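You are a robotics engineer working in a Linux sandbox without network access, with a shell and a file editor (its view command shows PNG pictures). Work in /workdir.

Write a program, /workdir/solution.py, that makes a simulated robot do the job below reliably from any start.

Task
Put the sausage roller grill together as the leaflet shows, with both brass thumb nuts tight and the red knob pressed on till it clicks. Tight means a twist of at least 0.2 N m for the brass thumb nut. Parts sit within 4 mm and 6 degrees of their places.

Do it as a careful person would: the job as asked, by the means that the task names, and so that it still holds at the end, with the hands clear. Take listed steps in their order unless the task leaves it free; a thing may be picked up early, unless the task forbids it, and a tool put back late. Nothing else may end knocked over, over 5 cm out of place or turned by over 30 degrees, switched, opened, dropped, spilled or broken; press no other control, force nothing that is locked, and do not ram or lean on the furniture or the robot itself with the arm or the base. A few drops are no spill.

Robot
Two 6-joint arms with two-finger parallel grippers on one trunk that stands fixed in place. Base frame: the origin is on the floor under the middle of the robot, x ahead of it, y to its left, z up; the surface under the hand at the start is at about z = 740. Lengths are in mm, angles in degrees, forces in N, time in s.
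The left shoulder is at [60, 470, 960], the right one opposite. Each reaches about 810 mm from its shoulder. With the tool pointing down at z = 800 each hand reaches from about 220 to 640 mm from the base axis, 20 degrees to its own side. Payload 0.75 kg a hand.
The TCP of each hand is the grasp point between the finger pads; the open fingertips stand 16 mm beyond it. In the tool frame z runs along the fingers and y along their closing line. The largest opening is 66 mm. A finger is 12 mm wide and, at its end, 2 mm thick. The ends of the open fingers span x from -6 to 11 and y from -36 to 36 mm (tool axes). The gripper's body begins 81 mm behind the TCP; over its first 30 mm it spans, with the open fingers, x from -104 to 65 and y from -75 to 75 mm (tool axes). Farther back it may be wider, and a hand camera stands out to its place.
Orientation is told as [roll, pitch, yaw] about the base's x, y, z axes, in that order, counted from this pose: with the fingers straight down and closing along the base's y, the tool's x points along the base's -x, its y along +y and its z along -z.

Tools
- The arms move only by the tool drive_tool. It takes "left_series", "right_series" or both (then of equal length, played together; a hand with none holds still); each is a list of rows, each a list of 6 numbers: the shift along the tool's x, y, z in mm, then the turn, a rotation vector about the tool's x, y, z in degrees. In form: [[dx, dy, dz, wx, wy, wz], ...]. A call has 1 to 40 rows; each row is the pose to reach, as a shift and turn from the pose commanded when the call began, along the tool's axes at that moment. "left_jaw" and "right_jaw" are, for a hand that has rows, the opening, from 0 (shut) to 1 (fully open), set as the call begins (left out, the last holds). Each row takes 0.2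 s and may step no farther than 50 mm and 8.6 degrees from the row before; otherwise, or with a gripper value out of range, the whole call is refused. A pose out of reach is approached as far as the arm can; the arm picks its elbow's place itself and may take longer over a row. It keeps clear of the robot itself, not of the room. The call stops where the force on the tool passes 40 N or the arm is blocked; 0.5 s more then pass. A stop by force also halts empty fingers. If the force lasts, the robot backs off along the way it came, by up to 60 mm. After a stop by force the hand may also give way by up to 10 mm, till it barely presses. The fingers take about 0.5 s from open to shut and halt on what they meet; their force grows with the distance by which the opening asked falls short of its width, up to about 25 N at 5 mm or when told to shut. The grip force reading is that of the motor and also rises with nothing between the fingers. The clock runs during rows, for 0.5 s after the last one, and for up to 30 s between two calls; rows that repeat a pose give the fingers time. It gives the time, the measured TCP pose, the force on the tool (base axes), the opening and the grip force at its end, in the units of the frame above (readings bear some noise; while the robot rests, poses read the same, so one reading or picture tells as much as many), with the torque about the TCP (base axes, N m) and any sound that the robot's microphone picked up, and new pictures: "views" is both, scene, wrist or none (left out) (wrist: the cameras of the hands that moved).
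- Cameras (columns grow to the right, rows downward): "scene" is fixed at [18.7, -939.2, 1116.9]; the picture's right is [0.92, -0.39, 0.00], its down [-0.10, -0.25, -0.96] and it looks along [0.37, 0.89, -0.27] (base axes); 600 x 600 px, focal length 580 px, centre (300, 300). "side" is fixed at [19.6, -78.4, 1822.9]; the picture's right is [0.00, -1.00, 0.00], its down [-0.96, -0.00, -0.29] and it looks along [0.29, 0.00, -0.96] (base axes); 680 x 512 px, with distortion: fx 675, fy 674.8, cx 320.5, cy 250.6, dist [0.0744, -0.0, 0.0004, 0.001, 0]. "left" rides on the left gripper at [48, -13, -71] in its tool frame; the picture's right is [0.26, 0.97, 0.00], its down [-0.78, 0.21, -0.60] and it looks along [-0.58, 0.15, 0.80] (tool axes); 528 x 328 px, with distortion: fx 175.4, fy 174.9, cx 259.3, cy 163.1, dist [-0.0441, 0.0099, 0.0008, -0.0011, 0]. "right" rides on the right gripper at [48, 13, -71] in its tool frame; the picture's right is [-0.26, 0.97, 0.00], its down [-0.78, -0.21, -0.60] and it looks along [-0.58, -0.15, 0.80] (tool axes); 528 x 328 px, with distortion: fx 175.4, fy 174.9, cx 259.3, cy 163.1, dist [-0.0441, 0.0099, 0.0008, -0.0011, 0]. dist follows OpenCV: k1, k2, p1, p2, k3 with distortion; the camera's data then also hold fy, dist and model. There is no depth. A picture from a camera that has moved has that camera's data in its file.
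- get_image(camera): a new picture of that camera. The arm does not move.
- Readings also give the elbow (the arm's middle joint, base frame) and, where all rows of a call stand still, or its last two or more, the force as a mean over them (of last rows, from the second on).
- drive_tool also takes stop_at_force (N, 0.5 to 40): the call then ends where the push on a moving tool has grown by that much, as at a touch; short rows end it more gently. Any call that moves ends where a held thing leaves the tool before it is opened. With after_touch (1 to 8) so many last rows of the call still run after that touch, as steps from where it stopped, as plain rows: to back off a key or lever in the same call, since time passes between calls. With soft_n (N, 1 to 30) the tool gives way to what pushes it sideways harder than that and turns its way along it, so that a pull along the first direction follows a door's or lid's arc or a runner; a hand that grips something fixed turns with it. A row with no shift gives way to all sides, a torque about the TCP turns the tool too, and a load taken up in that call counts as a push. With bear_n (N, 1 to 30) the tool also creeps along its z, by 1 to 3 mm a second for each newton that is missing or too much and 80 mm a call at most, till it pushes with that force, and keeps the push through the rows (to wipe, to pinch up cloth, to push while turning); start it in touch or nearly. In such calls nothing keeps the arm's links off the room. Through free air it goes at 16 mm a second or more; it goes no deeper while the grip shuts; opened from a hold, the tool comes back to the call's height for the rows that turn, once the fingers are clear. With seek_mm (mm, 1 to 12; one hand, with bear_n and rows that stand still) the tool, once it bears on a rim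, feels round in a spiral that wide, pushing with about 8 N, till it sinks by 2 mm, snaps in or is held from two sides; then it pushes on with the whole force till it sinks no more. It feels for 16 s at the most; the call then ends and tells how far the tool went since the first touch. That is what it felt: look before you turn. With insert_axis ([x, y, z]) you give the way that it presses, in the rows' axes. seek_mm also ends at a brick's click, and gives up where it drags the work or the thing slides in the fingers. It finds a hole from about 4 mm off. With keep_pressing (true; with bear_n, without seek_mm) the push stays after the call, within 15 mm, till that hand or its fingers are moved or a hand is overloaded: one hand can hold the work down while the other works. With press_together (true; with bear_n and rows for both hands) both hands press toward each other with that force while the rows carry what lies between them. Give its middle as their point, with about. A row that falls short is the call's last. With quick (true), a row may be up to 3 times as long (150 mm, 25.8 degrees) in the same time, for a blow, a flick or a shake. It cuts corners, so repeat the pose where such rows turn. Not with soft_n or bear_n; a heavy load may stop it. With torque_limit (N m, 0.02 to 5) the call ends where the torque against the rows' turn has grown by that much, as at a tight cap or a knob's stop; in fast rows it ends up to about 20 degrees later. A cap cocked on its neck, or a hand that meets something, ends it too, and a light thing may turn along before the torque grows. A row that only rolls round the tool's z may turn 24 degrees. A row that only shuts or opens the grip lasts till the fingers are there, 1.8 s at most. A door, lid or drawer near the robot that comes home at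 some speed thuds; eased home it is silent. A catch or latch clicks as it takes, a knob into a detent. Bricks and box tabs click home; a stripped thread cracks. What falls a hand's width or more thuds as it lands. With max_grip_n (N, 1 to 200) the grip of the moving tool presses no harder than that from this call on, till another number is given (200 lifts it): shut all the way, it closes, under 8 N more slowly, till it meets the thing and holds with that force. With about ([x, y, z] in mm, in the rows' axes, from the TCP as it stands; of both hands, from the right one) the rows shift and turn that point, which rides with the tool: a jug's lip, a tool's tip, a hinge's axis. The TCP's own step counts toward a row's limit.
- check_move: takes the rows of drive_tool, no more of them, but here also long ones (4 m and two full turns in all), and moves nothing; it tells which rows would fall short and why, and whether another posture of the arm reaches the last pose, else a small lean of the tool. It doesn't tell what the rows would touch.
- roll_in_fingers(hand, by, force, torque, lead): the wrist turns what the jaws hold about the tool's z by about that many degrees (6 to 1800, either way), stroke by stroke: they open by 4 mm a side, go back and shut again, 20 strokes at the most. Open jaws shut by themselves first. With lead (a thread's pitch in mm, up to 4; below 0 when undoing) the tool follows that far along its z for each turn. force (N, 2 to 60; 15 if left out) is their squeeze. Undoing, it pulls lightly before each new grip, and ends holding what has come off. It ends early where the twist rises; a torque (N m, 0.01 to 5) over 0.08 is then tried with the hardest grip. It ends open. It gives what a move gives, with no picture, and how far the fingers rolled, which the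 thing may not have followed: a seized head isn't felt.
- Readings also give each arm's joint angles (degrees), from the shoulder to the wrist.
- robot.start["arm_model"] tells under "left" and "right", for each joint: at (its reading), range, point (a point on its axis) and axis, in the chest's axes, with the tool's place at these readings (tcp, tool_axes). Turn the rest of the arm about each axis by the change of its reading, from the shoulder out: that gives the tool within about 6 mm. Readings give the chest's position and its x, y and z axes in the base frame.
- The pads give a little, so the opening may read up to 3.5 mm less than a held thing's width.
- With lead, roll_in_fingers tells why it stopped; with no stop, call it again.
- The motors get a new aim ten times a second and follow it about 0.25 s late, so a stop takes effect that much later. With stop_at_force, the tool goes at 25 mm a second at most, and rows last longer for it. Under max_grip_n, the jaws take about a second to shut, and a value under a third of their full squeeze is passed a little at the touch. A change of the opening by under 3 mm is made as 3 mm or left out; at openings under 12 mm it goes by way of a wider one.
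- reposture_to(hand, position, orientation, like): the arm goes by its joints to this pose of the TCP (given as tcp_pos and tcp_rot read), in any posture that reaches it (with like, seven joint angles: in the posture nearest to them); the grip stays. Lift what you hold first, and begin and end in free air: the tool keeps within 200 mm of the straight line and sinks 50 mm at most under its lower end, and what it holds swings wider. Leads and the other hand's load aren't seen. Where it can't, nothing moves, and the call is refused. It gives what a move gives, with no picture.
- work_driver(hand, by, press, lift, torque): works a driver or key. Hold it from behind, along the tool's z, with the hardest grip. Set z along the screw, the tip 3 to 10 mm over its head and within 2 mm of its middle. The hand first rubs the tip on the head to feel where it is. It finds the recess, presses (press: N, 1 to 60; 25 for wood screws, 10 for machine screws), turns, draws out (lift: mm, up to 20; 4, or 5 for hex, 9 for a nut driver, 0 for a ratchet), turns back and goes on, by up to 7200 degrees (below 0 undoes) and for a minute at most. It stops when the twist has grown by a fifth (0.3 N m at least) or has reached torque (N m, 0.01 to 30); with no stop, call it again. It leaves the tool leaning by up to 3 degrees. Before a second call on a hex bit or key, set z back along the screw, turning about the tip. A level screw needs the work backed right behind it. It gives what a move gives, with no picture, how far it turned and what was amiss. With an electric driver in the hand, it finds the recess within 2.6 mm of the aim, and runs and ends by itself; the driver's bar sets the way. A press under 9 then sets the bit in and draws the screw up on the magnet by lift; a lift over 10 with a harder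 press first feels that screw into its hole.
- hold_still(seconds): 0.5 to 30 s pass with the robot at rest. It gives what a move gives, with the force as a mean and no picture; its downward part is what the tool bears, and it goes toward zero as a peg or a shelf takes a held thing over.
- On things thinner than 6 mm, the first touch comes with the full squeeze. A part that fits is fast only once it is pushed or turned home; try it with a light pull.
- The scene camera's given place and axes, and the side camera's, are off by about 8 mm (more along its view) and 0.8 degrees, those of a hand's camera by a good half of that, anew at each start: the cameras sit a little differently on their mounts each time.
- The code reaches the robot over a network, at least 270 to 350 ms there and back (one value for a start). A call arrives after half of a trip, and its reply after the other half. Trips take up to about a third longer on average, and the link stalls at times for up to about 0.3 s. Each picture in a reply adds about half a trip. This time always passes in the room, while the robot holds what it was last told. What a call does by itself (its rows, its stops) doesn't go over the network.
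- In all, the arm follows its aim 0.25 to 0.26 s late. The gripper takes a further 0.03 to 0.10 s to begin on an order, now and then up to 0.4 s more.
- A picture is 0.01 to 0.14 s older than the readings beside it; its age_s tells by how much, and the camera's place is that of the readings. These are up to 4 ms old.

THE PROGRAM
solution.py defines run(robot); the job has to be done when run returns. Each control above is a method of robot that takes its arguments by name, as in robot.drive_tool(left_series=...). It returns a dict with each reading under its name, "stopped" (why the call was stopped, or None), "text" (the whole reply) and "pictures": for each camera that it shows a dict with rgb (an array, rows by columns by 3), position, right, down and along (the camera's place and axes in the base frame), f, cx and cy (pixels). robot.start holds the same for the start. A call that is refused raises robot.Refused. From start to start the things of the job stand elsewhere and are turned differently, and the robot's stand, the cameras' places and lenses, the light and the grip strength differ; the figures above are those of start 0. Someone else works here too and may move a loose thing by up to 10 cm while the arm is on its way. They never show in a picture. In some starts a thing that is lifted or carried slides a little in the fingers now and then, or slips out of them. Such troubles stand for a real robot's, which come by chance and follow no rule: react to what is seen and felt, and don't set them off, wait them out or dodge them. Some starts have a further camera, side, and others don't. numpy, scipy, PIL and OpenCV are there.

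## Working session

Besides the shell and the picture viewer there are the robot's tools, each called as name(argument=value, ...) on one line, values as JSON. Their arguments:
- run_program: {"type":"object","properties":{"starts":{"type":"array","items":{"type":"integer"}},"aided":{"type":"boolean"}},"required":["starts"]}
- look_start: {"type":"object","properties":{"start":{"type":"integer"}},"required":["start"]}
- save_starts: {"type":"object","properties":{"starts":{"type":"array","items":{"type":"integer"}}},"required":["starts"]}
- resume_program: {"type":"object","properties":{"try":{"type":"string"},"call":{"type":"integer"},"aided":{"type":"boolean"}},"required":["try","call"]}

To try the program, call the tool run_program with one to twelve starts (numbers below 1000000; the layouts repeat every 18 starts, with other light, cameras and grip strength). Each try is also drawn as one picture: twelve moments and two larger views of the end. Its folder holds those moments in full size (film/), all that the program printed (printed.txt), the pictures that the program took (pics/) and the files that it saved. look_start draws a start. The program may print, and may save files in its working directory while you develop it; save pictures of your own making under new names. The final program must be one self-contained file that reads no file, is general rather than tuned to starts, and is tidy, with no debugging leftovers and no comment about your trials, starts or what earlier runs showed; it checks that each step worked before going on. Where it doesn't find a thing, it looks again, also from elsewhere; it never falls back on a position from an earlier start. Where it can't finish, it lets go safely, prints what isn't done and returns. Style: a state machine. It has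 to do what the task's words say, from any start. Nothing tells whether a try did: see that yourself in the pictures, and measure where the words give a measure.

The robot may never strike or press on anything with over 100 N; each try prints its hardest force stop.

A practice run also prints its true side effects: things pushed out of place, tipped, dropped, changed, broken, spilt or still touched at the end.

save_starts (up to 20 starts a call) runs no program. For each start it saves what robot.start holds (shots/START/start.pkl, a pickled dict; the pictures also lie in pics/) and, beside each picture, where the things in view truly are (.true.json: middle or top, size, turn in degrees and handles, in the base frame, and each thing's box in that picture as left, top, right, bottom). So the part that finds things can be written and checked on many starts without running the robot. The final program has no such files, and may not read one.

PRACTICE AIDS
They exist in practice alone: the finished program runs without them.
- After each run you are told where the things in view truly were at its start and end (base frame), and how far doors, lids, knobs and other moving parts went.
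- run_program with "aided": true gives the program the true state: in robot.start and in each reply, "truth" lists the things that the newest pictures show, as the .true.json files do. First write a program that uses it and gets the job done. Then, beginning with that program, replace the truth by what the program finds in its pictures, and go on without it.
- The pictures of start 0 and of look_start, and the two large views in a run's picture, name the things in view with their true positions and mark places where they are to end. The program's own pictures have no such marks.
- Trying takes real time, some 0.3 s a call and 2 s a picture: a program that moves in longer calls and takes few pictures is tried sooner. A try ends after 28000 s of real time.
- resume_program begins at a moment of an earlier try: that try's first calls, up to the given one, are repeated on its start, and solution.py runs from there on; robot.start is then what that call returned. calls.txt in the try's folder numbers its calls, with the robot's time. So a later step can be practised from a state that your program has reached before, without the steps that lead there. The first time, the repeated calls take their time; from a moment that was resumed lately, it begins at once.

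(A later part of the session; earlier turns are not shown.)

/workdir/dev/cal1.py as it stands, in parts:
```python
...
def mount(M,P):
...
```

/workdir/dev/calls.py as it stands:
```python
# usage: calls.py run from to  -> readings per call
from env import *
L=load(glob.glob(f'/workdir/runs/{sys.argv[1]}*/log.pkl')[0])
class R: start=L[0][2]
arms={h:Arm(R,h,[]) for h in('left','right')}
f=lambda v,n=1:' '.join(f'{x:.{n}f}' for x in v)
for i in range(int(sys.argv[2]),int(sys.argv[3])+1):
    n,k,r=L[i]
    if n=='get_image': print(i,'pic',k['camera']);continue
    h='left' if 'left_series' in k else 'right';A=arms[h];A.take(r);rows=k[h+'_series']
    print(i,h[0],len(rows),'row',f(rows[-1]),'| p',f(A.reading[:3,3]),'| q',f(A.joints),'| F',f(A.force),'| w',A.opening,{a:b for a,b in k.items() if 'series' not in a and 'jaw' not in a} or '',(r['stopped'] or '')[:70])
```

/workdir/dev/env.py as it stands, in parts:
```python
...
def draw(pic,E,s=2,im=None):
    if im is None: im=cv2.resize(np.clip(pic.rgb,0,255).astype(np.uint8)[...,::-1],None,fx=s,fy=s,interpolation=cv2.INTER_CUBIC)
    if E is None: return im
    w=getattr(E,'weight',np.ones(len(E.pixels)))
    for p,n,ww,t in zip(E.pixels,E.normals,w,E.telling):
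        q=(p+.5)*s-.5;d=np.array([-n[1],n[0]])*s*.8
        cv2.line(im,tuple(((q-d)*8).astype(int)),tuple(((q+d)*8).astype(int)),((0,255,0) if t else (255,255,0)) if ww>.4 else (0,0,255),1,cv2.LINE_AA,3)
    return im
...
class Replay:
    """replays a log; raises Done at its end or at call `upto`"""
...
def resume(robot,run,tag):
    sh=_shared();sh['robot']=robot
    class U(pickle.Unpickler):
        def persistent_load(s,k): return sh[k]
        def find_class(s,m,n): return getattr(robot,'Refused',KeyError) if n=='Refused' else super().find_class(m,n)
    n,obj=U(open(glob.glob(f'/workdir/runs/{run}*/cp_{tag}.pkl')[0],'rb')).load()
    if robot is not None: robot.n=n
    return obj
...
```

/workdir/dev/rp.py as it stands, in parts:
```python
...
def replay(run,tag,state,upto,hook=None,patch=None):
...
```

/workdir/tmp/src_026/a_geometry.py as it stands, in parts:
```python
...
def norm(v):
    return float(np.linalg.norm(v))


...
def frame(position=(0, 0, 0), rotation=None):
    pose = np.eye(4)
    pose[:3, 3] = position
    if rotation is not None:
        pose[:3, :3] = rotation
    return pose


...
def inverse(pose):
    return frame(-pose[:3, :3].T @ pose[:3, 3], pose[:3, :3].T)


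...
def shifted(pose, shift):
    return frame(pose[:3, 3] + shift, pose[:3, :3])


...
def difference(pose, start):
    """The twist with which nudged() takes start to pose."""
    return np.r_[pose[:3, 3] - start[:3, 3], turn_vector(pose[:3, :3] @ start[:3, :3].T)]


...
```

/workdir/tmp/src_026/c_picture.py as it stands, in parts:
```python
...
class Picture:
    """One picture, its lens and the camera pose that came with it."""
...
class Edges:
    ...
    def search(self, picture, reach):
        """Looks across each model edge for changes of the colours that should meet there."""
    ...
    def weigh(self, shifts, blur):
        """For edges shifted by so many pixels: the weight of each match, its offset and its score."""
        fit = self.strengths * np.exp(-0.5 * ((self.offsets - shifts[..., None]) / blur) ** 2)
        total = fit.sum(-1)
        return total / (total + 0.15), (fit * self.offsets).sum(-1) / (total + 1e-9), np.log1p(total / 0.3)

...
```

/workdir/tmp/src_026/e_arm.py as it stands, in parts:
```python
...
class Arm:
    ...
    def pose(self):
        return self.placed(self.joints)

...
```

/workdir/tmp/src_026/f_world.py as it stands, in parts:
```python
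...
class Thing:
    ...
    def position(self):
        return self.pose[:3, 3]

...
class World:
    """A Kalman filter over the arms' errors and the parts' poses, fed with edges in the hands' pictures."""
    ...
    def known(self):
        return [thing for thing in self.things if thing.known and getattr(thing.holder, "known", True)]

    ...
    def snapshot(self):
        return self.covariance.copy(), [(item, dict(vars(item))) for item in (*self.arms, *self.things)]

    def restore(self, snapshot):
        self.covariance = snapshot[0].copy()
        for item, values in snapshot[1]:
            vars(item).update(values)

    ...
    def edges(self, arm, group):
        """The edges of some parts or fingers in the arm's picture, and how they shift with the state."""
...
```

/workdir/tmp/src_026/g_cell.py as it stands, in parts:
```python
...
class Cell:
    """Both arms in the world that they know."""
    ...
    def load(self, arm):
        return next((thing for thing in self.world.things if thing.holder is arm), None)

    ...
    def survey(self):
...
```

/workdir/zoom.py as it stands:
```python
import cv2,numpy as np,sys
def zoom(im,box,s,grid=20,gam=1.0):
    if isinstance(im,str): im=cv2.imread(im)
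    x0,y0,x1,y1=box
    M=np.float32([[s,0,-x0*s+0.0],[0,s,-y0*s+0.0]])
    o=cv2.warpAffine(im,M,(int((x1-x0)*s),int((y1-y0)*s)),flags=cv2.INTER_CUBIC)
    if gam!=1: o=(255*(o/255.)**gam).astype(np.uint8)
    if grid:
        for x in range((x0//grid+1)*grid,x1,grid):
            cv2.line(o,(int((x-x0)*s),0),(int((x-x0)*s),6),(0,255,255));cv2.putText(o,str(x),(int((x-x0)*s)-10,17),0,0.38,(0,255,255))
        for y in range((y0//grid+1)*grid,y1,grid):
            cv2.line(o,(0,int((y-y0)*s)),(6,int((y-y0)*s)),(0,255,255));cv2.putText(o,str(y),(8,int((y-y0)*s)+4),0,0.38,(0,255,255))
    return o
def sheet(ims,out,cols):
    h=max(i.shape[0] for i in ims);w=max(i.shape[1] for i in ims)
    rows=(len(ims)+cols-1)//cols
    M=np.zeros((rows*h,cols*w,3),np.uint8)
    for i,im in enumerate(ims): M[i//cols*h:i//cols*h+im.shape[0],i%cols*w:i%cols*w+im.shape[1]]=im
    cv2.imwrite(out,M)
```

View /workdir/tmp/a.png

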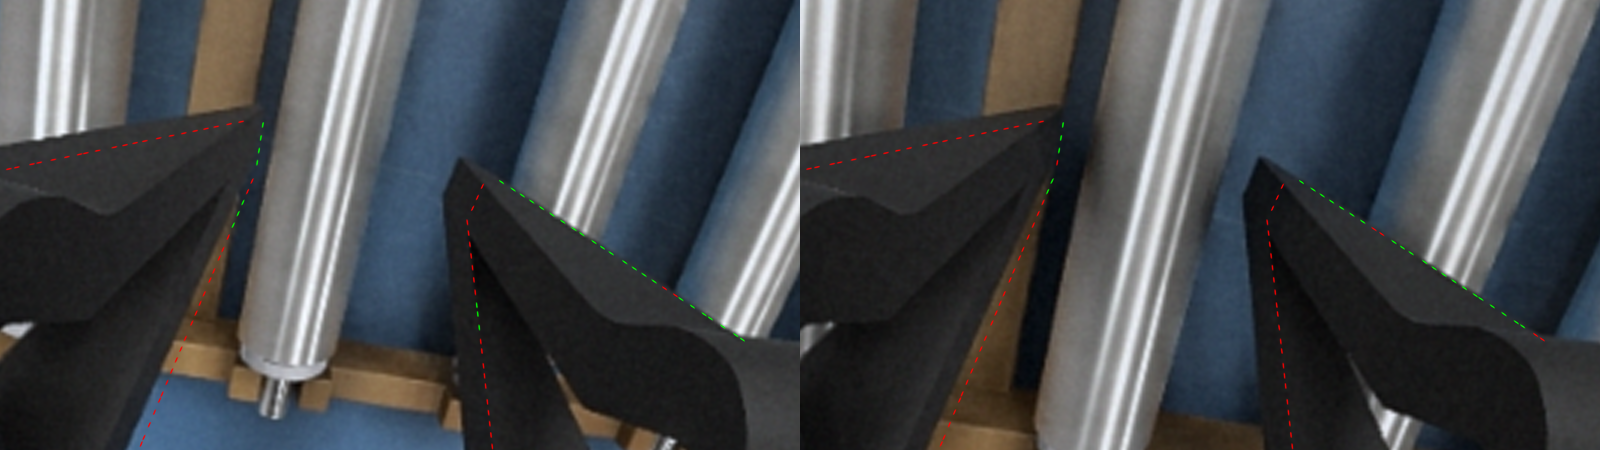

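```bash
cd /workdir/dev; export OMP_NUM_THREADS=1 OPENBLAS_NUM_THREADS=1; cat ../src/c_picture.py | sed -n 1,200p; cat t13.py
```

```text
# ---------------------------------------------------------------- pictures and edge matching

OPPONENT = np.array([[1 / 3, 1 / 3, 1 / 3], [-1, 0, 1], [-0.5, 1, -0.5]])
OPPONENT_SPREAD = np.array([0.55, 0.16, 0.12])
PEAKS = 4


class Picture:
    """One picture, its lens and the camera pose that came with it."""

    def __init__(self, data):
        self.rgb = np.asarray(data["rgb"], np.float32)[..., :3]
        self.height, self.width = self.rgb.shape[:2]
        self.focal = np.array([data["f"], data.get("fy", data["f"])], float)
        self.centre = np.array([data["cx"], data["cy"]], float) - 0.5
        self.dist = np.array(data.get("dist", np.zeros(5)), float)
        left, _, right = np.linalg.svd(np.c_[data["right"], data["down"], data["along"]])
        self.given = frame(data["position"], left @ right)
        level = self.rgb.mean(2)
        grey = (np.ptp(self.rgb, axis=2) < 0.25 * level) & (level > 50) & (self.rgb.max(2) < 245)
        if grey.sum() > 2000:
            cast = np.median(self.rgb[grey] / level[grey, None], axis=0)
            self.rgb = self.rgb / cast.astype(np.float32)
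        smooth = cv2.GaussianBlur(self.rgb @ OPPONENT.T.astype(np.float32), (0, 0), 0.7)
        self.level = cv2.GaussianBlur(smooth[..., 0], (0, 0), 2.5) + 15
        self.opponent = smooth
        self.slope = [cv2.Sobel(smooth, cv2.CV_32F, dx, 1 - dx, ksize=3, scale=1 / 8) / self.level[..., None]
                      for dx in (1, 0)]

    def project(self, points):
        """The pixels of points given in the camera's frame."""
        x, y = (points[..., :2] / np.maximum(points[..., 2:], 1e-3)).T
        k1, k2, p1, p2, k3 = self.dist
        r2 = np.minimum(x * x + y * y, 9.0)
        gain = 1 + r2 * (k1 + r2 * (k2 + r2 * k3))
        bent = np.array([x * gain + 2 * p1 * x * y + p2 * (r2 + 2 * x * x),
                         y * gain + 2 * p2 * x * y + p1 * (r2 + 2 * y * y)]).T
        return bent * self.focal + self.centre

    def rays(self, pixels):
        """The directions of pixels in the camera's frame."""
        pixels = np.atleast_2d(pixels).astype(float)
        rays = np.c_[(pixels - self.centre) / self.focal, np.ones(len(pixels))]
        for _ in range(8):
            rays[:, :2] += (pixels - self.project(rays)) / self.focal
        return rays

    def shows(self, pixels, border=3):
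        return ((pixels > border) & (pixels < [self.width - 1 - border, self.height - 1 - border])).all(-1)

    def looks_like(self, material):
        """Which pixels could show a material."""
        level = self.opponent[..., 0]
        tint = self.opponent[..., 1:] / (level[..., None] + 15) / [0.25, 0.1]
        coloured = np.array([BLUE, BRASS, RED, WOOD])
        strength = tint @ unit(COLOURS[coloured] @ OPPONENT[1:].T / [0.25, 0.1]).T
        if material in coloured:
            return (coloured[strength.argmax(-1)] == material) & (strength.max(-1) > (0.9 if material == BLUE else 1.3))
        board = level[strength[..., 0] > 2]
        board = np.median(board) if len(board) > 500 else 0.8 * np.median(level)
        if material == BLACK:
            return (level < 0.95 * board) & (strength.max(-1) < 1.6)
        return (level > 0.75 * board) & (strength.max(-1) < 1.1)

    def beyond_board(self):
        """One for the pixels that do not lie well inside the outline of the board's blue."""
        blue = cv2.morphologyEx(self.looks_like(BLUE).astype(np.uint8), cv2.MORPH_OPEN, np.ones((3, 3)))
        _, labels, stats, _ = cv2.connectedComponentsWithStats(blue)
        areas, inside = np.r_[0, stats[1:, cv2.CC_STAT_AREA]], np.zeros(blue.shape, np.float32)
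        for label in np.flatnonzero(areas > max(150, areas.max() / 8)):
            cv2.fillConvexPoly(inside, cv2.convexHull(cv2.findNonZero((labels == label).astype(np.uint8))), 1)
        return 1 - cv2.erode(inside, np.ones((9, 9)))

    @staticmethod
    def read(image, pixels):
        return cv2.remap(image, pixels.astype(np.float32), None, cv2.INTER_LINEAR, borderMode=cv2.BORDER_REPLICATE)


def cast_all(things, eye, rays):
    """Depth, material and index of the first of the (shape, pose) pairs that each ray meets."""
    depth, material, owner = np.full(len(rays), np.inf), np.zeros(len(rays), int), np.full(len(rays), -1)
    for index, (shape, pose) in enumerate(things):
        local = inverse(pose)
        near, stuff = shape.cast(apply(local, eye), rays @ local[:3, :3].T)
        nearer = near < depth
        depth[nearer], material[nearer], owner[nearer] = near[nearer], stuff[nearer], index
    return depth, material, owner


class Edges:
    """The model edges that a camera should see, each with the picture's edges that lie near it."""

    def __init__(self, picture, camera, things, wanted, spacing=4.0):
        eye, view = camera[:3, 3], inverse(camera)
        rows = []
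        for index in wanted:
            shape, pose = things[index]
            points, steps, kinds, insides = shape.outline(apply(inverse(pose), eye))
            points, steps = apply(pose, points), steps @ pose[:3, :3].T
            local = apply(view, points)
            pixels = picture.project(local)
            along = picture.project(local + 0.01 * steps @ view[:3, :3].T) * 100 - pixels * 100
            length = np.linalg.norm(along, axis=1)
            keep = (local[:, 2] > 8) & picture.shows(pixels) & (length > 0.05)
            keep &= (np.diff(np.cumsum(np.minimum(length, spacing) * keep) // spacing, prepend=0) > 0) | (kinds > 0)
            rows.append((points[keep], pixels[keep], unit(along[keep]), kinds[keep], insides[keep],
                         np.full(keep.sum(), index), np.flatnonzero(keep)))
        points, pixels, along, kinds, insides, owner, number = (np.concatenate(c) for c in zip(*rows))
        normals = np.c_[-along[:, 1], along[:, 0]]
        count = len(points)
        beside = picture.rays(np.r_[pixels + 1.2 * normals, pixels - 1.2 * normals]) @ camera[:3, :3].T
        depth, material, _ = cast_all(things, eye, np.r_[points - eye, beside])
        distance = np.linalg.norm(points - eye, axis=1)
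        keep = (1 - depth[:count]) * distance < 0.6
        ahead, behind = material[count:2 * count], np.where(insides > 0, insides, material[2 * count:])
        self.points, self.pixels, self.normals = points[keep], pixels[keep], normals[keep]
        self.owner, self.number = owner[keep], number[keep]
        local = apply(view, self.points)
        moved = picture.project(local[:, None] + 0.01 * view[:3, :3].T[None]) if len(local) else np.zeros((0, 3, 2))
        self.gain = ((moved - self.pixels[:, None]) * self.normals[:, None]).sum(2) * 100
        self.kinds, self.ahead, self.behind = kinds[keep], ahead[keep], behind[keep]

    def search(self, picture, reach):
        """Looks across each model edge for changes of the colours that should meet there."""
        kinds, ahead, behind = self.kinds, self.ahead, self.behind
        ticks = np.arange(-reach - 1, reach + 1.1, 0.5)
        spots = self.pixels[:, None] + ticks[None, :, None] * self.normals[:, None]
        slope_x, slope_y = (picture.read(slope, spots) for slope in picture.slope)
        nx, ny = self.normals[:, 0, None, None], self.normals[:, 1, None, None]
        over, along = slope_x * nx + slope_y * ny, slope_y * nx - slope_x * ny
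        first, second = COLOURS[ahead] @ OPPONENT.T, COLOURS[behind] @ OPPONENT.T
        change = (first - second) / ((first[:, :1] + second[:, :1]) / 2 + 15)
        change[(np.minimum(ahead, behind) == NOTHING) & (np.maximum(ahead, behind) != BLACK), 0] = 0
        contrast = np.linalg.norm(change / OPPONENT_SPREAD, axis=1)
        self.telling = contrast > 1.1
        blend = change / OPPONENT_SPREAD ** 2 / np.maximum(contrast, 1e-6)[:, None] ** 2
        signed = (np.einsum("ntc,nc->nt", over, blend) - 0.6 * np.abs(np.einsum("ntc,nc->nt", along, blend))) / 0.12
        plain = (np.hypot(over[..., 0], 0.5 * over[..., 1]) - 0.6 * np.hypot(along[..., 0], 0.5 * along[..., 1])) / 0.05
        response = np.where(self.telling[:, None], signed, plain)
        dark = kinds == DARK_LINE
        if dark.any():
            grey = picture.read(picture.opponent[..., 0], spots[dark])
            sides = np.minimum(np.roll(grey, 6, axis=1), np.roll(grey, -6, axis=1))
            depth = cv2.GaussianBlur(grey, (7, 1), 2.0, sigmaY=0)
            valley = (depth <= np.roll(depth, 1, axis=1)) & (depth < np.roll(depth, -1, axis=1))
            response[dark] = np.where(valley, (sides - grey) / (sides + 15) / 0.15, 0)
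        left, middle, right = response[:, :-2], response[:, 1:-1], response[:, 2:]
        height = np.where((middle >= left) & (middle > right) & (middle > 0.12), middle, 0)
        height *= picture.shows(spots[:, 1:-1], 1)
        border = (np.minimum(ahead, behind) == NOTHING) & (np.maximum(ahead, behind) == BLUE)
        if reach > 6 and border.any():
            height[border] *= picture.read(picture.beyond_board, spots[border, 1:-1])
        exact = ticks[1:-1] + 0.25 * (right - left) / np.maximum(2 * middle - left - right, 1e-6)
        if dark.any():
            left, middle, right = depth[:, :-2], depth[:, 1:-1], depth[:, 2:]
            exact[dark] = ticks[1:-1] + 0.25 * (left - right) / np.maximum(left + right - 2 * middle, 1e-6)
        rank = np.argsort(-np.tanh(height) + np.abs(ticks[1:-1]) * 0.3 / reach * (height > 0), axis=1)[:, :PEAKS]
        self.strengths = np.tanh(np.take_along_axis(height, rank, 1)) ** 2
        self.offsets = np.take_along_axis(exact, rank, 1) * (self.strengths > 0)
        self.telling |= dark

    def jacobian(self, pivot):
        """Pixels across each edge for a twist of its point about the pivot."""
        return np.c_[self.gain, np.cross(self.points - pivot, self.gain) * RAD]

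    def weigh(self, shifts, blur):
        """For edges shifted by so many pixels: the weight of each match, its offset and its score."""
        fit = self.strengths * np.exp(-0.5 * ((self.offsets - shifts[..., None]) / blur) ** 2)
        total = fit.sum(-1)
        return total / (total + 0.15), (fit * self.offsets).sum(-1) / (total + 1e-9), np.log1p(total / 0.3)

    def solve(self, jacobian, mean, covariance, blurs, starts=1, noise=2.5, rows=None):
        """The parameters that lay the model's edges best on the picture's, and the information gained."""
        worth = np.where(self.telling, 1.0, 0.6) / noise ** 2 * (1 if rows is None else rows)
        prior = np.linalg.inv(covariance)
        spread = np.random.default_rng(0).standard_normal((starts, len(mean))) @ np.linalg.cholesky(covariance).T
        guesses = (mean + spread) * (np.arange(starts) > 0)[:, None]
        for step, blur in enumerate(blurs):
            weight, offset, score = self.weigh(guesses @ jacobian.T, blur)
            if step >= len(blurs) // 3 and len(guesses) > 6:
                best = np.argsort(-self.merit(score, worth, guesses - mean, prior))[:max(6, len(guesses) // 2)]
                guesses, weight, offset = guesses[best], weight[best], offset[best]
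            weight = weight * worth / max(1.0, blur / 1.5)
            gained = np.einsum("hn,ni->hin", weight, jacobian) @ jacobian
            pull = (weight * offset) @ jacobian + prior @ mean
            guesses = np.linalg.solve(gained + prior, pull[..., None])[..., 0]
        weight, _, score = self.weigh(guesses @ jacobian.T, blurs[-1])
        best = int(np.argmax(self.merit(score, worth, guesses - mean, prior)))
        self.weight = weight[best]
        return guesses[best], gained[best]

    @staticmethod
    def merit(score, worth, away, prior):
        return score @ worth - 0.5 * ((away @ prior) * away).sum(1)
from env import *
import env
run=sys.argv[1]
R=Replay(run);C=Cell(R);W=C.world
of=World.find;ims=[]
def find(s,arm,thing):
    r=of(s,arm,thing)
    print(R.i,arm.name,thing.kind,r,thing.position.round(),round(yaw_of(thing.pose)),f'{thing.agreement:.2f}/{thing.seen:.0f}',[round(c[0],2) for c in s.candidates(arm,thing,3)] if not r else '')
    if r and thing.kind in sys.argv[2:]:
        E,_=s.edges(arm,[thing]);E.search(arm.picture,4);E.weight=E.weigh(np.zeros(len(E.points)),1.)[0];ims.append(draw(arm.picture,E,1.2))
    return r
World.find=find
try: C.survey()
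except Done as e: print('done',e)
if ims: sheet(ims,'../tmp/a.png',2)
```

save_starts(starts=[100,101,102,103,104,105,106,107,108,109,110,111,112,113,114,115,116,117,118,119])

```text
shots/100: start.pkl, pics/000_scene.true.json, pics/000_right.true.json, pics/000_left.true.json, pics/000_side.true.json
shots/101: start.pkl, pics/000_scene.true.json, pics/000_right.true.json, pics/000_left.true.json, pics/000_side.true.json
shots/102: start.pkl, pics/000_scene.true.json, pics/000_right.true.json, pics/000_left.true.json, pics/000_side.true.json
shots/103: start.pkl, pics/000_scene.true.json, pics/000_right.true.json, pics/000_left.true.json, pics/000_side.true.json
shots/104: start.pkl, pics/000_scene.true.json, pics/000_right.true.json, pics/000_left.true.json, pics/000_side.true.json
shots/105: start.pkl, pics/000_scene.true.json, pics/000_right.true.json, pics/000_left.true.json, pics/000_side.true.json
shots/106: start.pkl, pics/000_scene.true.json, pics/000_right.true.json, pics/000_left.true.json, pics/000_side.true.json
shots/107: start.pkl, pics/000_scene.true.json, pics/000_right.true.json, pics/000_left.true.json, pics/000_side.true.json
shots/108: start.pkl, pics/000_scene.true.json, pics/000_right.true.json, pics/000_left.true.json, pics/000_side.true.json
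shots/109: start.pkl, pics/000_scene.true.json, pics/000_right.true.json, pics/000_left.true.json, pics/000_side.true.json
shots/110: start.pkl, pics/000_scene.true.json, pics/000_right.true.json, pics/000_left.true.json, pics/000_side.true.json
shots/111: start.pkl, pics/000_scene.true.json, pics/000_right.true.json, pics/000_left.true.json, pics/000_side.true.json
shots/112: start.pkl, pics/000_scene.true.json, pics/000_right.true.json, pics/000_left.true.json, pics/000_side.true.json
shots/113: start.pkl, pics/000_scene.true.json, pics/000_right.true.json, pics/000_left.true.json, pics/000_side.true.json
shots/114: start.pkl, pics/000_scene.true.json, pics/000_right.true.json, pics/000_left.true.json, pics/000_side.true.json
shots/115: start.pkl, pics/000_scene.true.json, pics/000_right.true.json, pics/000_left.true.json, pics/000_side.true.json
shots/116: start.pkl, pics/000_scene.true.json, pics/000_right.true.json, pics/000_left.true.json, pics/000_side.true.json
shots/117: start.pkl, pics/000_scene.true.json, pics/000_right.true.json, pics/000_left.true.json, pics/000_side.true.json
shots/118: start.pkl, pics/000_scene.true.json, pics/000_right.true.json, pics/000_left.true.json, pics/000_side.true.json
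shots/119: start.pkl, pics/000_scene.true.json, pics/000_right.true.json, pics/000_left.true.json, pics/000_side.true.json
```

```bash
cd /workdir/dev; export OMP_NUM_THREADS=1 OPENBLAS_NUM_THREADS=1; cat > t19.py <<'E'
from env import *
import env
env.log=lambda *a:None
om=World.match
for run in sys.argv[1:]:
    R=Replay(run,14);C=Cell(R);m0={a.name:a.mount.copy() for a in C.arms};print(run)
    def match(s,arm,group,*a):
        r=om(s,arm,group,*a)
        if group==[arm]: print('  ',R.i,arm.name,r and round(r,1),f'{arm.agreement:.2f}/{arm.seen:.0f}',difference(arm.mount,m0[arm.name]).round(1))
        return r
    World.match=match
    try: C.survey()
    except Done as e: pass
E
python t19.py 026_start21 026_start36 026_start47 026_start63
```

```text
026_start21
   2 right 53.1 0.83/136 [ 5.4  2.3 -2.5  0.2 -0.1 -0.1]
   5 left 11.8 0.51/161 [-0.7  2.6  6.3  0.1  0.1 -0.1]
   7 left 27.2 0.57/161 [-0.7  2.6  6.2  0.1  0.2 -0.1]
   10 right 43.9 0.72/136 [ 5.4  2.4 -2.6  0.2 -0.  -0.1]
   12 right 56.2 0.81/136 [ 5.5  2.4 -2.5  0.3 -0.1 -0.1]
   14 right 59.5 0.84/136 [ 5.5  2.4 -2.5  0.3 -0.1 -0.1]
026_start36
   3 right 52.0 0.76/151 [-0.8  1.4  2.  -0.1  0.1 -0.3]
   5 left 33.4 0.65/163 [-7.4 -0.3  2.7  0.2 -0.  -0.2]
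   7 left 56.9 0.75/162 [-7.4 -0.3  2.7  0.2 -0.  -0.2]
   10 right 41.0 0.67/151 [-0.8  1.2  1.9 -0.2  0.1 -0.4]
   12 right 50.6 0.74/151 [-0.8  1.   1.7 -0.2  0.2 -0.5]
   14 right 54.1 0.76/151 [-0.8  0.9  1.6 -0.3  0.2 -0.5]
026_start47
   3 right 67.2 0.85/165 [-0.7 -3.9  6.9  0.1  0.  -0.2]
   6 left 54.3 0.76/160 [-4.7  2.6  2.1  0.  -0.   0.1]
   8 left 59.1 0.77/161 [-4.7  2.6  2.1  0.1  0.   0.2]
   11 right 66.1 0.80/165 [-0.7 -4.   7.1  0.1  0.  -0.2]
   14 left 58.7 0.77/160 [-4.7  2.7  2.1  0.1  0.   0.2]
026_start63
   2 right 64.8 0.84/148 [-1.1 -0.7 -0.2 -0.1 -0.   0.1]
   5 left 43.6 0.72/148 [ 2.9 -3.8  2.   0.   0.   0.1]
   7 left 53.4 0.76/148 [ 2.9 -3.8  1.9  0.1  0.   0.1]
   9 right 40.2 0.67/148 [-1.1 -0.8 -0.3 -0.2  0.   0.1]
   11 right 61.3 0.81/148 [-1.  -0.9 -0.2 -0.2 -0.1  0. ]
   13 right 66.1 0.85/148 [-1.  -0.9 -0.3 -0.3 -0.   0. ]
```

```bash
cd /workdir/dev; export OMP_NUM_THREADS=1 OPENBLAS_NUM_THREADS=1; cat > t20.py <<'E'
from env import *
import env
env.log=lambda *a:None
def test(C,arm,tag):
    W=C.world;m0=arm.mount.copy();res=[];before=W.snapshot();t=time.time()
    for shift in [(0,0,0),*itertools.product((-4,4),(-4,4),(-7,0,7))]:
        arm.mount=shifted(m0,shift);r=W.match(arm,[arm])
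        if r is not None: res.append((r,arm.agreement,difference(arm.mount,m0)[:3],shift))
        else: res.append((-99,arm.agreement,np.zeros(3),shift))
        W.restore(before)
    b=max(res,key=lambda r:r[1]);n=sum(norm(r[2]-b[2])<1 for r in res);o=[r for r in res if norm(r[2]-b[2])>2.5 and r[0]>-99]
    print(tag,arm.name[0],f'single {res[0][1]:.2f}',res[0][2].round(1),f'best {b[1]:.2f}',b[2].round(1),n,'other',max([round(r[1],2) for r in o],default=0),'***' if norm(b[2]-res[0][2])>1 else '',round(time.time()-t,1))
    return b[2]
out=[]
for s in range(100,120):
    class R: start=pickle.load(open(f'/workdir/shots/{s}/start.pkl','rb'))
    C=Cell(R)
    for arm in C.arms:
        arm.picture=Picture(R.start['pictures'][arm.name]);out.append(test(C,arm,s))
print(np.std(out,axis=0),np.mean(out,axis=0))
R=Replay('026_start21');C=Cell(R);C.left.picture=Picture(R.start['pictures']['left']);test(C,C.left,21)
E
python t20.py
```

```text
100 l single 0.84 [  7.7  -3.4 -10.8] best 0.84 [  7.6  -3.6 -11.3] 6 other 0.67  0.3
100 r single 0.83 [-1.8 -3.4  3. ] best 0.83 [-1.8 -3.5  2.6] 12 other 0.57  0.3
101 l single 0.84 [ 1.7 -0.5  0.2] best 0.84 [ 1.7 -0.3 -0.1] 13 other 0  0.3
101 r single 0.83 [-0.5 -3.9  2.8] best 0.84 [-0.6 -4.   2.8] 12 other 0.49  0.3
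102 l single 0.83 [-1.6  2.3 -0.4] best 0.84 [-1.7  2.5 -0.7] 13 other 0  0.3
102 r single 0.82 [ 2.7 -0.3 -2.9] best 0.83 [ 2.8 -0.5 -3.4] 10 other 0.7  0.3
103 l single 0.85 [-1.8 -4.8  1.3] best 0.85 [-1.7 -4.7  1.3] 10 other 0.75  0.3
103 r single 0.84 [ 2.1 -0.6  8.7] best 0.85 [ 2.1 -0.5  9. ] 9 other 0.54  0.3
104 l single 0.82 [ 5.4 -0.2  2.7] best 0.83 [ 5.4 -0.1  2.7] 11 other 0.5  0.3
104 r single 0.79 [-3.2  0.2 -5.2] best 0.81 [-3.2  0.  -5.5] 8 other 0.69  0.3
105 l single 0.86 [-2.8 -0.2  6.9] best 0.86 [-2.8 -0.2  6.9] 10 other 0.57  0.3
105 r single 0.83 [ 0.3  0.6 -7.9] best 0.84 [ 0.3  0.7 -7.9] 7 other 0.7  0.3
106 l single 0.84 [ 1.4  2.6 -0.1] best 0.84 [ 1.3  2.5 -0. ] 13 other 0  0.3
106 r single 0.84 [-6.1  1.5  1.8] best 0.84 [-6.   1.4  1.8] 11 other 0.76  0.3
107 l single 0.80 [-0.1 -4.7 -1.2] best 0.81 [-0.  -4.7 -1.6] 9 other 0.67  0.3
107 r single 0.82 [-2.7  5.  -4.4] best 0.82 [-2.7  5.  -4.4] 6 other 0.61  0.3
108 l single 0.86 [-0.8 -1.5 -2.2] best 0.86 [-0.9 -1.5 -2.2] 11 other 0.74  0.3
108 r single 0.83 [ 9.1 -2.7 -0.1] best 0.83 [ 9.2 -2.8 -0.6] 8 other 0.64  0.3
109 l single 0.85 [1.1 0.5 0.2] best 0.85 [ 1.   0.4 -0.1] 13 other 0  0.3
109 r single 0.84 [-4.1 -2.9  9.2] best 0.84 [-4.1 -2.9  9.4] 8 other 0.54  0.3
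110 l single 0.85 [ 3.6 -3.4  4.7] best 0.85 [ 3.6 -3.4  4.7] 9 other 0.73  0.3
110 r single 0.73 [-2.8  3.   0.3] best 0.83 [-1.2  6.1 -6.3] 2 other 0.74 *** 0.3
111 l single 0.59 [2.5 0.1 0.8] best 0.85 [ 7.3  1.8 -9.1] 6 other 0.6 *** 0.3
111 r single 0.83 [ 6.3 -2.6 -6.6] best 0.84 [ 6.3 -2.8 -7.1] 8 other 0.62  0.3
112 l single 0.84 [-2.9  0.6 -2.5] best 0.84 [-2.9  0.5 -2.1] 13 other 0  0.3
112 r single 0.82 [ 0.3  1.  -3.1] best 0.82 [ 0.3  1.1 -3.1] 11 other 0.74  0.3
113 l single 0.85 [-7.  -2.9  9.5] best 0.85 [-7.  -2.9  9.7] 7 other 0.46  0.3
113 r single 0.83 [ 3.   0.3 -1.5] best 0.83 [ 3.   0.2 -1.9] 11 other 0.74  0.3
114 l single 0.83 [-0.7 -1.8 -4.3] best 0.84 [-0.8 -1.6 -4.7] 11 other 0.71  0.3
114 r single 0.84 [-0.5  1.5  8.7] best 0.84 [-0.5  1.5  8.7] 9 other 0.53  0.3
115 l single 0.81 [-0.1  5.6 -0.9] best 0.82 [-0.1  5.7 -1.2] 8 other 0.61  0.3
115 r single 0.83 [ 5.2 -1.1 -6.9] best 0.84 [ 5.3 -1.1 -7.4] 7 other 0.7  0.3
116 l single 0.82 [ 2.   2.9 -6.9] best 0.82 [ 2.   2.9 -6.9] 10 other 0.66  0.3
116 r single 0.81 [ 0.1  4.3 -0.9] best 0.82 [ 0.1  4.2 -1.2] 8 other 0.74  0.3
117 l single 0.84 [ 1.7  1.4 -1.3] best 0.85 [ 1.7  1.3 -0.9] 13 other 0  0.3
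117 r single 0.82 [-0.5  3.7  2.9] best 0.82 [-0.5  3.6  3.2] 9 other 0.62  0.3
118 l single 0.85 [-1.9 -0.4  1.3] best 0.85 [-1.9 -0.3  1. ] 13 other 0  0.3
118 r single 0.84 [-5.3 -2.1  5.5] best 0.84 [-5.3 -2.   5.8] 9 other 0.59  0.3
119 l single 0.83 [ 4.6 -0.5 -4.4] best 0.84 [ 4.6 -0.6 -4.8] 10 other 0.73  0.3
119 r single 0.82 [ 0.6 -0.4  1. ] best 0.83 [ 0.6 -0.5  0.7] 13 other 0  0.3
[3.65 2.73 5.16] [ 0.52 -0.07 -0.61]
21 l single 0.83 [ 3.2  4.5 -7. ] best 0.85 [ 3.2  4.6 -7.4] 8 other 0.61  0.3
```

```bash
cd /workdir/dev; export OMP_NUM_THREADS=1 OPENBLAS_NUM_THREADS=1; grep -n "checkpoint\|plan" ../runs/026_start36/log.txt | head -8;  cat > t18.py <<'E'
from rp import *
env.log=lambda *a:None
ims=[]
def hook(C,arm,i):
    if i in want:
        W=C.world;E,_=W.edges(arm,[arm]+W.known());E.search(arm.picture,4);E.weight=E.weigh(np.zeros(len(E.points)),1.)[0]
        ims.append(draw(arm.picture,E,3)[100:800,350:1250])
        m0=inverse(Arm(arm.robot,arm.name,[]).reading)@Picture(arm.robot.start['pictures'][arm.name]).given
        print(i,'pose-reading',difference(arm.pose,arm.reading).round(1),'mount',difference(arm.mount,m0).round(1),'off',arm.offsets.round(1),'slack',arm.slack.round(1),'base',difference(arm.base,arm.shoulder).round(1),f'{arm.agreement:.2f}/{arm.seen:.0f}')
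        print('   thing',C.thing.position.round(1),'tool',arm.pose[:3,3].round(1),(inverse(C.thing.pose)@arm.pose)[:3,3])
want=[44,46];replay('026_start36','trouble37','recover',48,hook)
sheet(ims,'/workdir/tmp/a.png',2)
E
python t18.py
```

```text
20:checkpoint thepan call 26
22:plan [('r', 0, [93.0, 3.0, 20.0]), ('r', 0, [93.0, 3.0, 20.0])]
27:checkpoint trouble34 call 34
35:plan [('r', 0, [93.0, -3.0, 20.0]), ('r', 0, [93.0, -3.0, 20.0])]
42:checkpoint trouble50 call 50
49:plan [('r', 15, [93.0, -6.0, 20.0]), ('r', 15, [93.0, -6.0, 20.0])]
55:checkpoint trouble66 call 66
62:plan [('r', 5, [93.0, 2.0, 21.0]), ('r', 5, [93.0, 2.0, 21.0])]Traceback (most recent call last):
  File "/workdir/dev/t18.py", line 11, in <module>
    want=[44,46];replay('026_start36','trouble37','recover',48,hook)
                 ~~~~~~^^^^^^^^^^^^^^^^^^^^^^^^^^^^^^^^^^^^^^^^^^^^^
  File "/workdir/dev/rp.py", line 5, in replay
    R=Replay(run,upto);A=resume(R,run,tag);R.i=R.n
                         ~~~~~~^^^^^^^^^^^
  File "/workdir/dev/env.py", line 58, in resume
    n,obj=U(open(glob.glob(f'/workdir/runs/{run}*/cp_{tag}.pkl')[0],'rb')).load()
                 ~~~~~~~~~~~~~~~~~~~~~~~~~~~~~~~~~~~~~~~~~~~~~~~^^^
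IndexError: list index out of range
```

View /workdir/tmp/a.png

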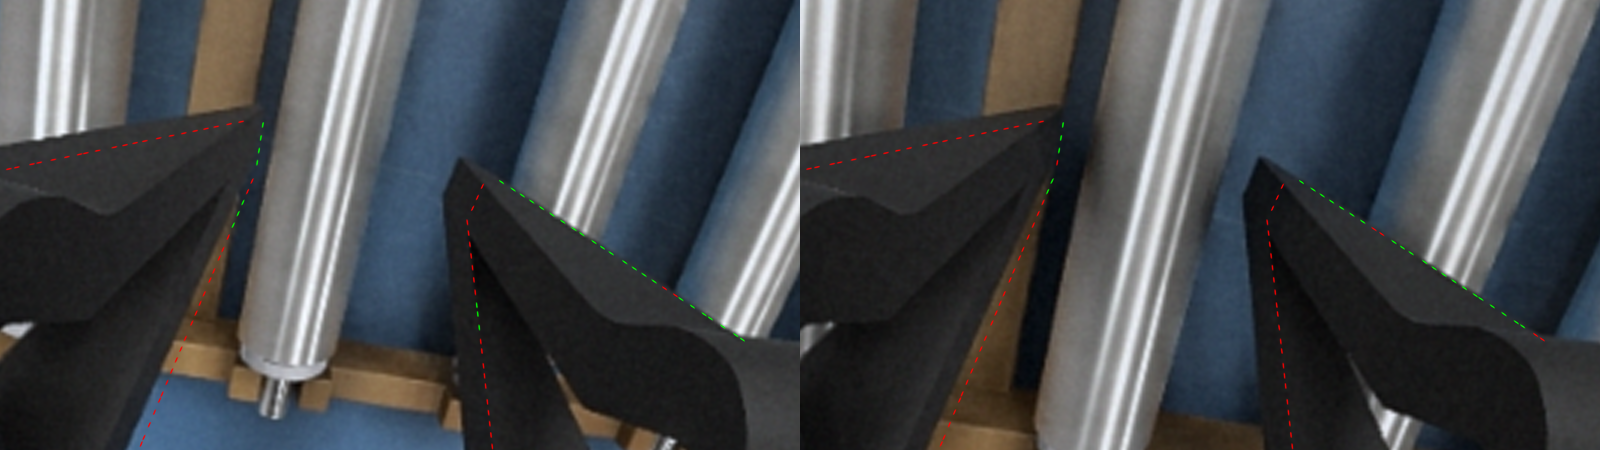

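```bash
cd /workdir/dev; export OMP_NUM_THREADS=1 OPENBLAS_NUM_THREADS=1; sed -i 's/trouble37/trouble34/' t18.py; python t18.py; cat >> t20.py <<'E'
R=Replay('026_start36');C=Cell(R);C.right.picture=Picture(R.start['pictures']['right']);test(C,C.right,36)
E
sed -i 's/range(100,120)/range(100,101)/' t20.py; python t20.py | tail -1
```

```text
44 pose-reading [ 2.3  6.   6.4 -2.2 -0.7  1.3] mount [-0.8  0.7  1.4 -0.4  0.3 -0.7] off [ 1.  -0.1 -0.7 -2.4  0.6  0.9] slack [ 0.4 -0.3  0.  -0.  -0.1  0.1] base [ 1.4  4.1  4.9 -0.2  0.2  0.1] 0.11/123
   thing [ 452.5 -292.6  752.3] tool [ 549.4 -295.8  818.4] [97.2  -3.67 65.77]
46 pose-reading [ 2.5  6.3  6.1 -2.1 -0.6  1.5] mount [-0.8  0.7  1.4 -0.3  0.3 -0.7] off [ 1.  -0.  -0.7 -2.4  0.6  0.9] slack [ 0.5 -0.2 -0.2 -0.  -0.   0.1] base [ 1.4  4.1  4.9 -0.2  0.2  0.1] 0.10/122
   thing [ 452.5 -292.7  752.3] tool [ 545.5 -293.5  785.9] [93.18 -1.11 33.11]
end 49 drive_tool
36 r single 0.83 [ 1.2  4.4 -4.3] best 0.84 [ 1.1  4.5 -4.8] 6 other 0.75  0.3
```

View /workdir/tmp/a.png

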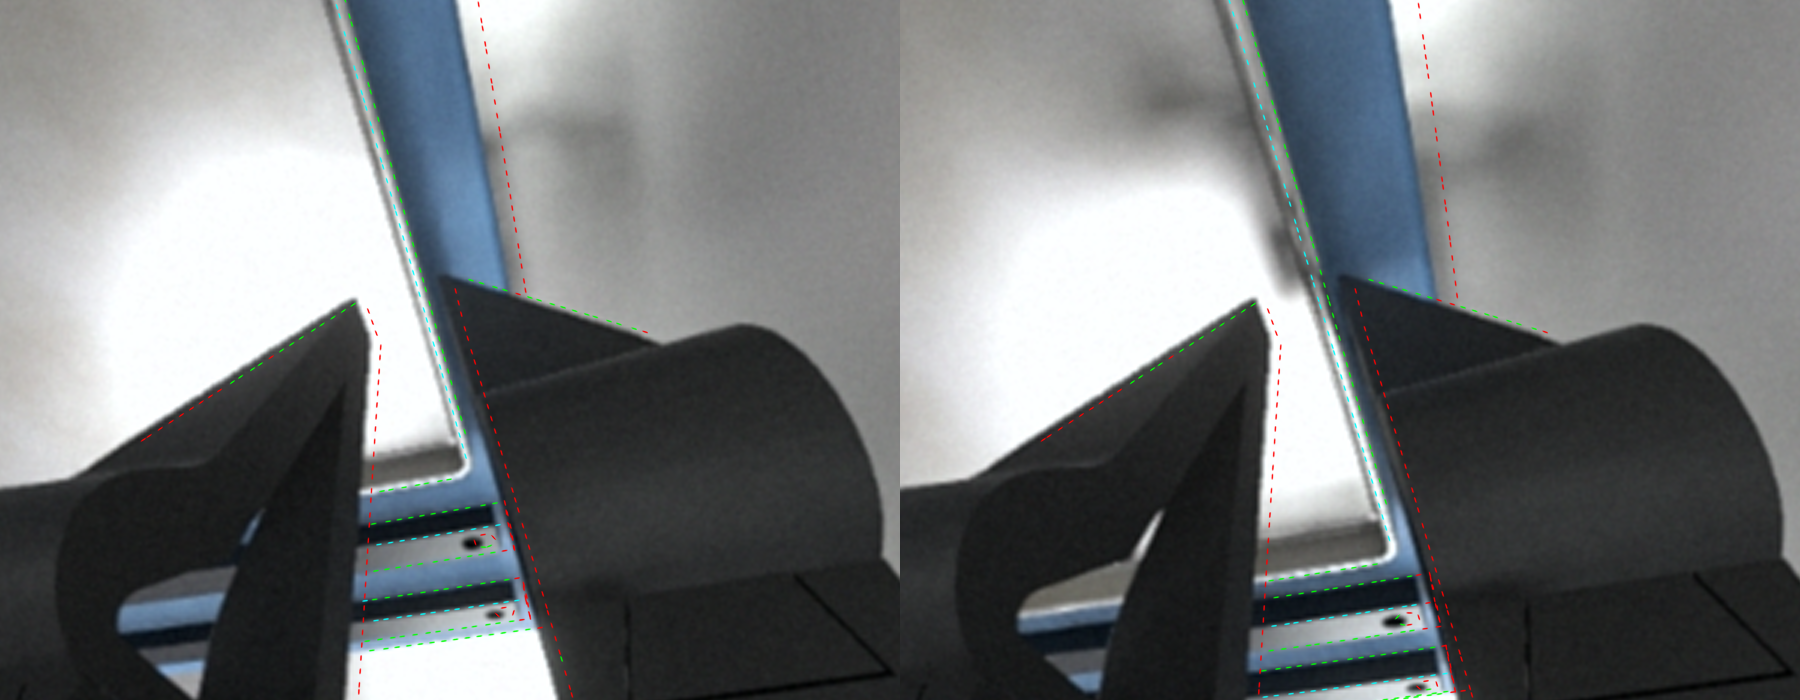

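```bash
cd /workdir/dev; export OMP_NUM_THREADS=1 OPENBLAS_NUM_THREADS=1; cat > t21.py <<'E'
from env import *
import env
env.log=lambda *a:None
for run in ['026_start%d'%s for s in (47,20,64,25,34,63)]:
    R=Replay(run);C=Cell(R);W=C.world
    A=resume(R,run,'bar1')
    for arm,was in zip(C.arms,A.arms):
        arm.picture=Picture(R.start['pictures'][arm.name]);m0=arm.mount.copy();res=[];before=W.snapshot()
        for shift in itertools.product((-4,0,4),(-4,0,4),(-12,-6,0,6,12)):
            arm.mount=m0@frame(shift);r=W.match(arm,[arm])
            if r is not None: res.append((arm.agreement,r,difference(arm.mount,m0)[:3]))
            W.restore(before)
        b=max(res,key=by_cost);print(run,arm.name,round(b[0],2),b[2].round(1),'used',difference(was.mount,m0).round(1))
E
python t21.py
```

```text
026_start47 left 0.83 [-4.7  2.6  2.2] used [-4.8  2.9  2.4  0.2  0.1  0.3]
026_start47 right 0.85 [-0.6 -4.   7.1] used [-0.7 -4.1  7.2  0.1 -0.  -0.3]
026_start20 left 0.84 [ 0.9  0.8 -3.3] used [ 0.7  1.1 -2.8  0.2  0.2  0.2]
026_start20 right 0.84 [-4.4 -1.3  3.2] used [-4.4 -1.7  3.5 -0.4 -0.1 -0.3]
026_start64 left 0.85 [-5.2  5.1  4.9] used [-5.4  4.8  5.5 -0.4 -0.1 -0.1]
026_start64 right 0.85 [ 4.2 -0.8  8.7] used [ 4.2 -0.8  9.2  0.1 -0.1 -0. ]
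026_start25 left 0.84 [ 0.1  0.9 -1.5] used [-0.2  1.1 -0.7  0.3  0.2 -0.1]
026_start25 right 0.84 [ 6.1  2.6 -3.7] used [ 5.8  2.4 -4.1 -0.   0.3 -0.1]
026_start34 left 0.83 [-4.7 -2.2 -2.5] used [-5.  -2.3 -2.5 -0.1  0.3 -0.2]
026_start34 right 0.83 [ 2.2 -0.  -3.7] used [ 2.1 -0.2 -3.9 -0.2 -0.  -0.1]
026_start63 left 0.84 [ 3.  -3.7  1.5] used [ 2.7 -3.6  2.6  0.1 -0.1  0.1]
026_start63 right 0.83 [-1.  -0.7 -0.7] used [-1.  -1.1 -0.3 -0.3 -0.  -0. ]
```

```bash
cd /workdir/dev; export OMP_NUM_THREADS=1 OPENBLAS_NUM_THREADS=1; grep -B14 "call 482" ../runs/026_start34/log.txt | grep -v track| cut -c1-150 | head -14;  python calls.py 026_start34 473 482;  python calls.py 026_start34 496 503; echo; python calls.py 026_start20 578 585; python calls.py 026_start20 610 616
```

```text
  at [ 0.3 -0.   0.4 -0.1  0.   0. ]
  stroke h 4.9 0.71 w 26.1 to -360 [ 0.3 -0.   0.1] [ -8.1 -12.9   1. ] [ 0.26 -0.14  0.06] 0.0
  at [-0.4 -0.2  0.4 -0.1  0.2  0.1]
  stroke h 4.4 0.71 w 25.4 to -360 [-0.7  0.4 -0.1] [-11.  -13.6  -0.3] [ 0.15 -0.12  0.06] 0.03
  at [-1.8 -0.4 -1.8 -0.4  0.1  0.1]
  stroke h 4.2 0.72 w 25.4 to -360 [-1.5 -0.2 -1.8] [-10.4 -13.5   0.2] [ 0.28 -0.06  0.08] 0.02
  at [-0.7 -0.3 -0.2 -0.1  0.2  0.1]
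  stroke h 4.0 0.68 w 26.1 to -360 [-0.1 -0.3 -0.4] [ -8.8 -12.1   0.9] [ 0.3  -0.02  0.08] 0.01
  at [-0.9 -0.6 -4.1 -0.4  0.5  0.1]
TROUBLE in fasten: the fingers did not get to the nut
checkpoint trouble482 call 482
== recover nut 2 1022.2 call 482
473 r 2 row -8.4 0.2 -16.4 1.4 -0.9 -0.7 | p 448.8 -32.8 892.5 | q 45.9 58.2 -52.1 7.4 76.3 -62.0 | F 5.3 6.4 -2.6 | w 42.4  
474 r 2 row 5.9 0.9 2.7 -0.6 0.4 0.5 | p 448.5 -34.2 892.5 | q 45.8 58.1 -51.8 7.4 76.4 -62.0 | F 4.3 5.2 -2.3 | w 42.4  
475 r 4 row 0.0 0.0 0.0 0.0 0.0 0.0 | p 449.0 -34.4 892.8 | q 45.8 57.9 -51.5 7.4 76.1 -62.0 | F 13.1 13.5 0.3 | w 26.1  
476 r 14 row -4.7 3.2 13.2 18.2 1.5 105.7 | p 446.2 -31.3 893.3 | q 51.8 57.4 -50.4 -9.7 75.0 54.7 | F -8.8 -12.1 0.9 | w 26.1 {'torque_limit': 0.15} 
477 r 3 row 0.0 0.0 0.0 0.0 0.0 0.0 | p 446.4 -31.1 893.4 | q 51.9 57.4 -50.4 -9.9 74.9 54.8 | F -4.4 -6.8 0.5 | w 42.1  
478 r 14 row -4.7 -4.7 1.9 -18.3 -0.3 -105.7 | p 450.1 -34.3 893.5 | q 45.8 58.1 -52.0 7.1 76.4 -61.5 | F -10.0 -11.3 -1.9 | w 42.1  
479 pic right
480 r 2 row -1.0 5.3 5.0 -0.8 0.4 -0.3 | p 447.8 -34.0 890.7 | q 46.0 58.3 -51.8 7.2 76.5 -61.7 | F 3.5 3.3 3.2 | w 42.1  
481 r 2 row -2.6 -7.9 -22.1 2.3 -1.2 0.1 | p 450.6 -33.3 897.6 | q 45.8 58.1 -52.9 7.3 77.1 -61.9 | F -1.4 -0.9 -2.5 | w 42.1  
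482 r 2 row 4.7 9.4 25.2 -2.7 1.4 0.0 | p 448.3 -34.8 888.2 | q 45.8 58.4 -51.6 7.4 76.3 -62.0 | F -2.5 -3.6 1.2 | w 42.1  
496 r 4 row 0.0 0.0 0.0 0.0 0.0 0.0 | p 449.3 -34.3 890.9 | q 45.8 58.5 -52.2 7.4 76.7 -62.4 | F -9.5 -9.5 1.4 | w 25.4  
497 r 14 row -8.2 1.1 -5.1 18.5 -0.5 106.1 | p 446.0 -31.3 891.6 | q 51.8 57.5 -50.2 -9.5 74.8 54.6 | F -9.4 -12.6 -0.8 | w 25.3 {'torque_limit': 0.15} 
498 r 3 row 0.0 0.0 0.0 0.0 0.0 0.0 | p 446.2 -31.1 891.8 | q 51.8 57.5 -50.3 -9.6 74.8 54.8 | F -5.8 -8.4 0.0 | w 42.3  
499 r 14 row -5.6 -5.0 0.5 -18.1 -0.3 -105.9 | p 450.4 -34.8 893.8 | q 45.7 58.0 -51.9 7.3 76.3 -61.9 | F -8.8 -8.7 -1.4 | w 42.3  
500 pic right
501 r 2 row -0.9 5.3 5.6 -0.8 0.4 -0.3 | p 448.5 -35.2 890.2 | q 45.8 58.2 -51.6 7.4 76.4 -62.1 | F 4.0 3.7 2.2 | w 42.3  
502 r 2 row -6.5 -5.8 -21.8 2.3 -1.3 -0.3 | p 449.8 -32.6 896.1 | q 45.9 58.2 -52.7 7.3 76.9 -62.2 | F 6.8 7.8 -1.9 | w 42.3  
503 r 2 row 11.3 5.2 22.9 -2.4 1.4 0.8 | p 448.1 -36.1 887.0 | q 45.7 58.3 -51.2 7.4 76.1 -62.2 | F 5.6 5.5 4.9 | w 42.0  

578 l 4 row 0.0 0.0 0.0 0.0 0.0 0.0 | p 380.2 2.2 900.2 | q -56.7 55.5 -48.9 3.0 78.6 -52.5 | F -6.6 10.7 -0.3 | w 26.0  
579 l 14 row -2.7 3.6 1.8 9.4 -0.4 107.8 | p 381.6 3.4 900.1 | q -53.6 55.1 -48.1 -5.3 77.9 59.7 | F -6.4 9.0 0.1 | w 26.0 {'torque_limit': 0.15} 
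580 l 3 row 0.0 0.0 0.0 0.0 0.0 0.0 | p 381.8 3.3 899.9 | q -53.6 55.2 -48.1 -5.3 77.8 60.2 | F 0.2 0.0 2.0 | w 42.0  
581 l 14 row -3.3 -2.9 2.1 -9.3 1.1 -107.6 | p 378.5 2.1 897.4 | q -56.8 55.7 -48.7 2.9 78.5 -52.2 | F -7.3 10.5 0.0 | w 42.0  
582 pic left
583 l 2 row -4.0 2.6 -0.4 0.0 -0.1 -0.5 | p 381.1 2.5 898.9 | q -56.5 55.9 -49.5 2.9 79.1 -52.4 | F -6.5 9.6 -1.9 | w 42.0  
584 l 2 row 5.7 0.4 4.2 -0.6 0.5 0.4 | p 378.9 3.1 894.0 | q -56.7 56.0 -48.7 3.1 78.6 -52.7 | F -3.5 5.9 -0.7 | w 42.0  
585 l 2 row -6.3 -1.1 -20.0 2.1 -1.4 0.3 | p 380.3 4.8 894.4 | q -56.5 56.0 -48.7 2.9 78.8 -51.9 | F 1.3 -3.5 -4.4 | w 42.0  
610 l 14 row -3.8 3.0 0.4 9.5 -1.0 107.9 | p 381.6 3.9 898.0 | q -53.6 55.4 -48.3 -5.3 78.1 59.8 | F -8.7 10.8 -0.4 | w 25.5 {'torque_limit': 0.15} 
611 l 3 row 0.0 0.0 0.0 0.0 0.0 0.0 | p 382.4 3.5 898.6 | q -53.5 55.7 -48.9 -5.3 78.5 60.4 | F -7.3 9.7 -1.6 | w 41.5  
612 l 14 row -3.8 -3.3 1.2 -9.3 0.6 -107.8 | p 379.0 2.4 896.9 | q -56.8 55.4 -48.0 3.0 77.8 -52.6 | F -5.3 8.6 -0.3 | w 41.5  
613 pic left
614 l 2 row -6.1 0.8 -16.5 1.3 -1.1 -0.5 | p 383.0 4.2 899.2 | q -56.3 55.4 -48.5 3.0 78.1 -52.6 | F -0.4 1.1 -3.3 | w 41.5  
615 l 2 row 10.5 0.4 20.6 -1.6 1.7 1.5 | p 375.9 3.4 891.9 | q -56.9 55.4 -47.2 2.8 77.6 -52.1 | F 1.3 -1.6 1.9 | w 41.5  
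616 l 2 row -9.4 0.4 -9.1 0.6 -0.9 -1.1 | p 382.8 2.4 900.7 | q -56.4 55.4 -48.8 2.9 78.1 -52.2 | F -7.5 10.1 -1.4 | w 41.5  
```

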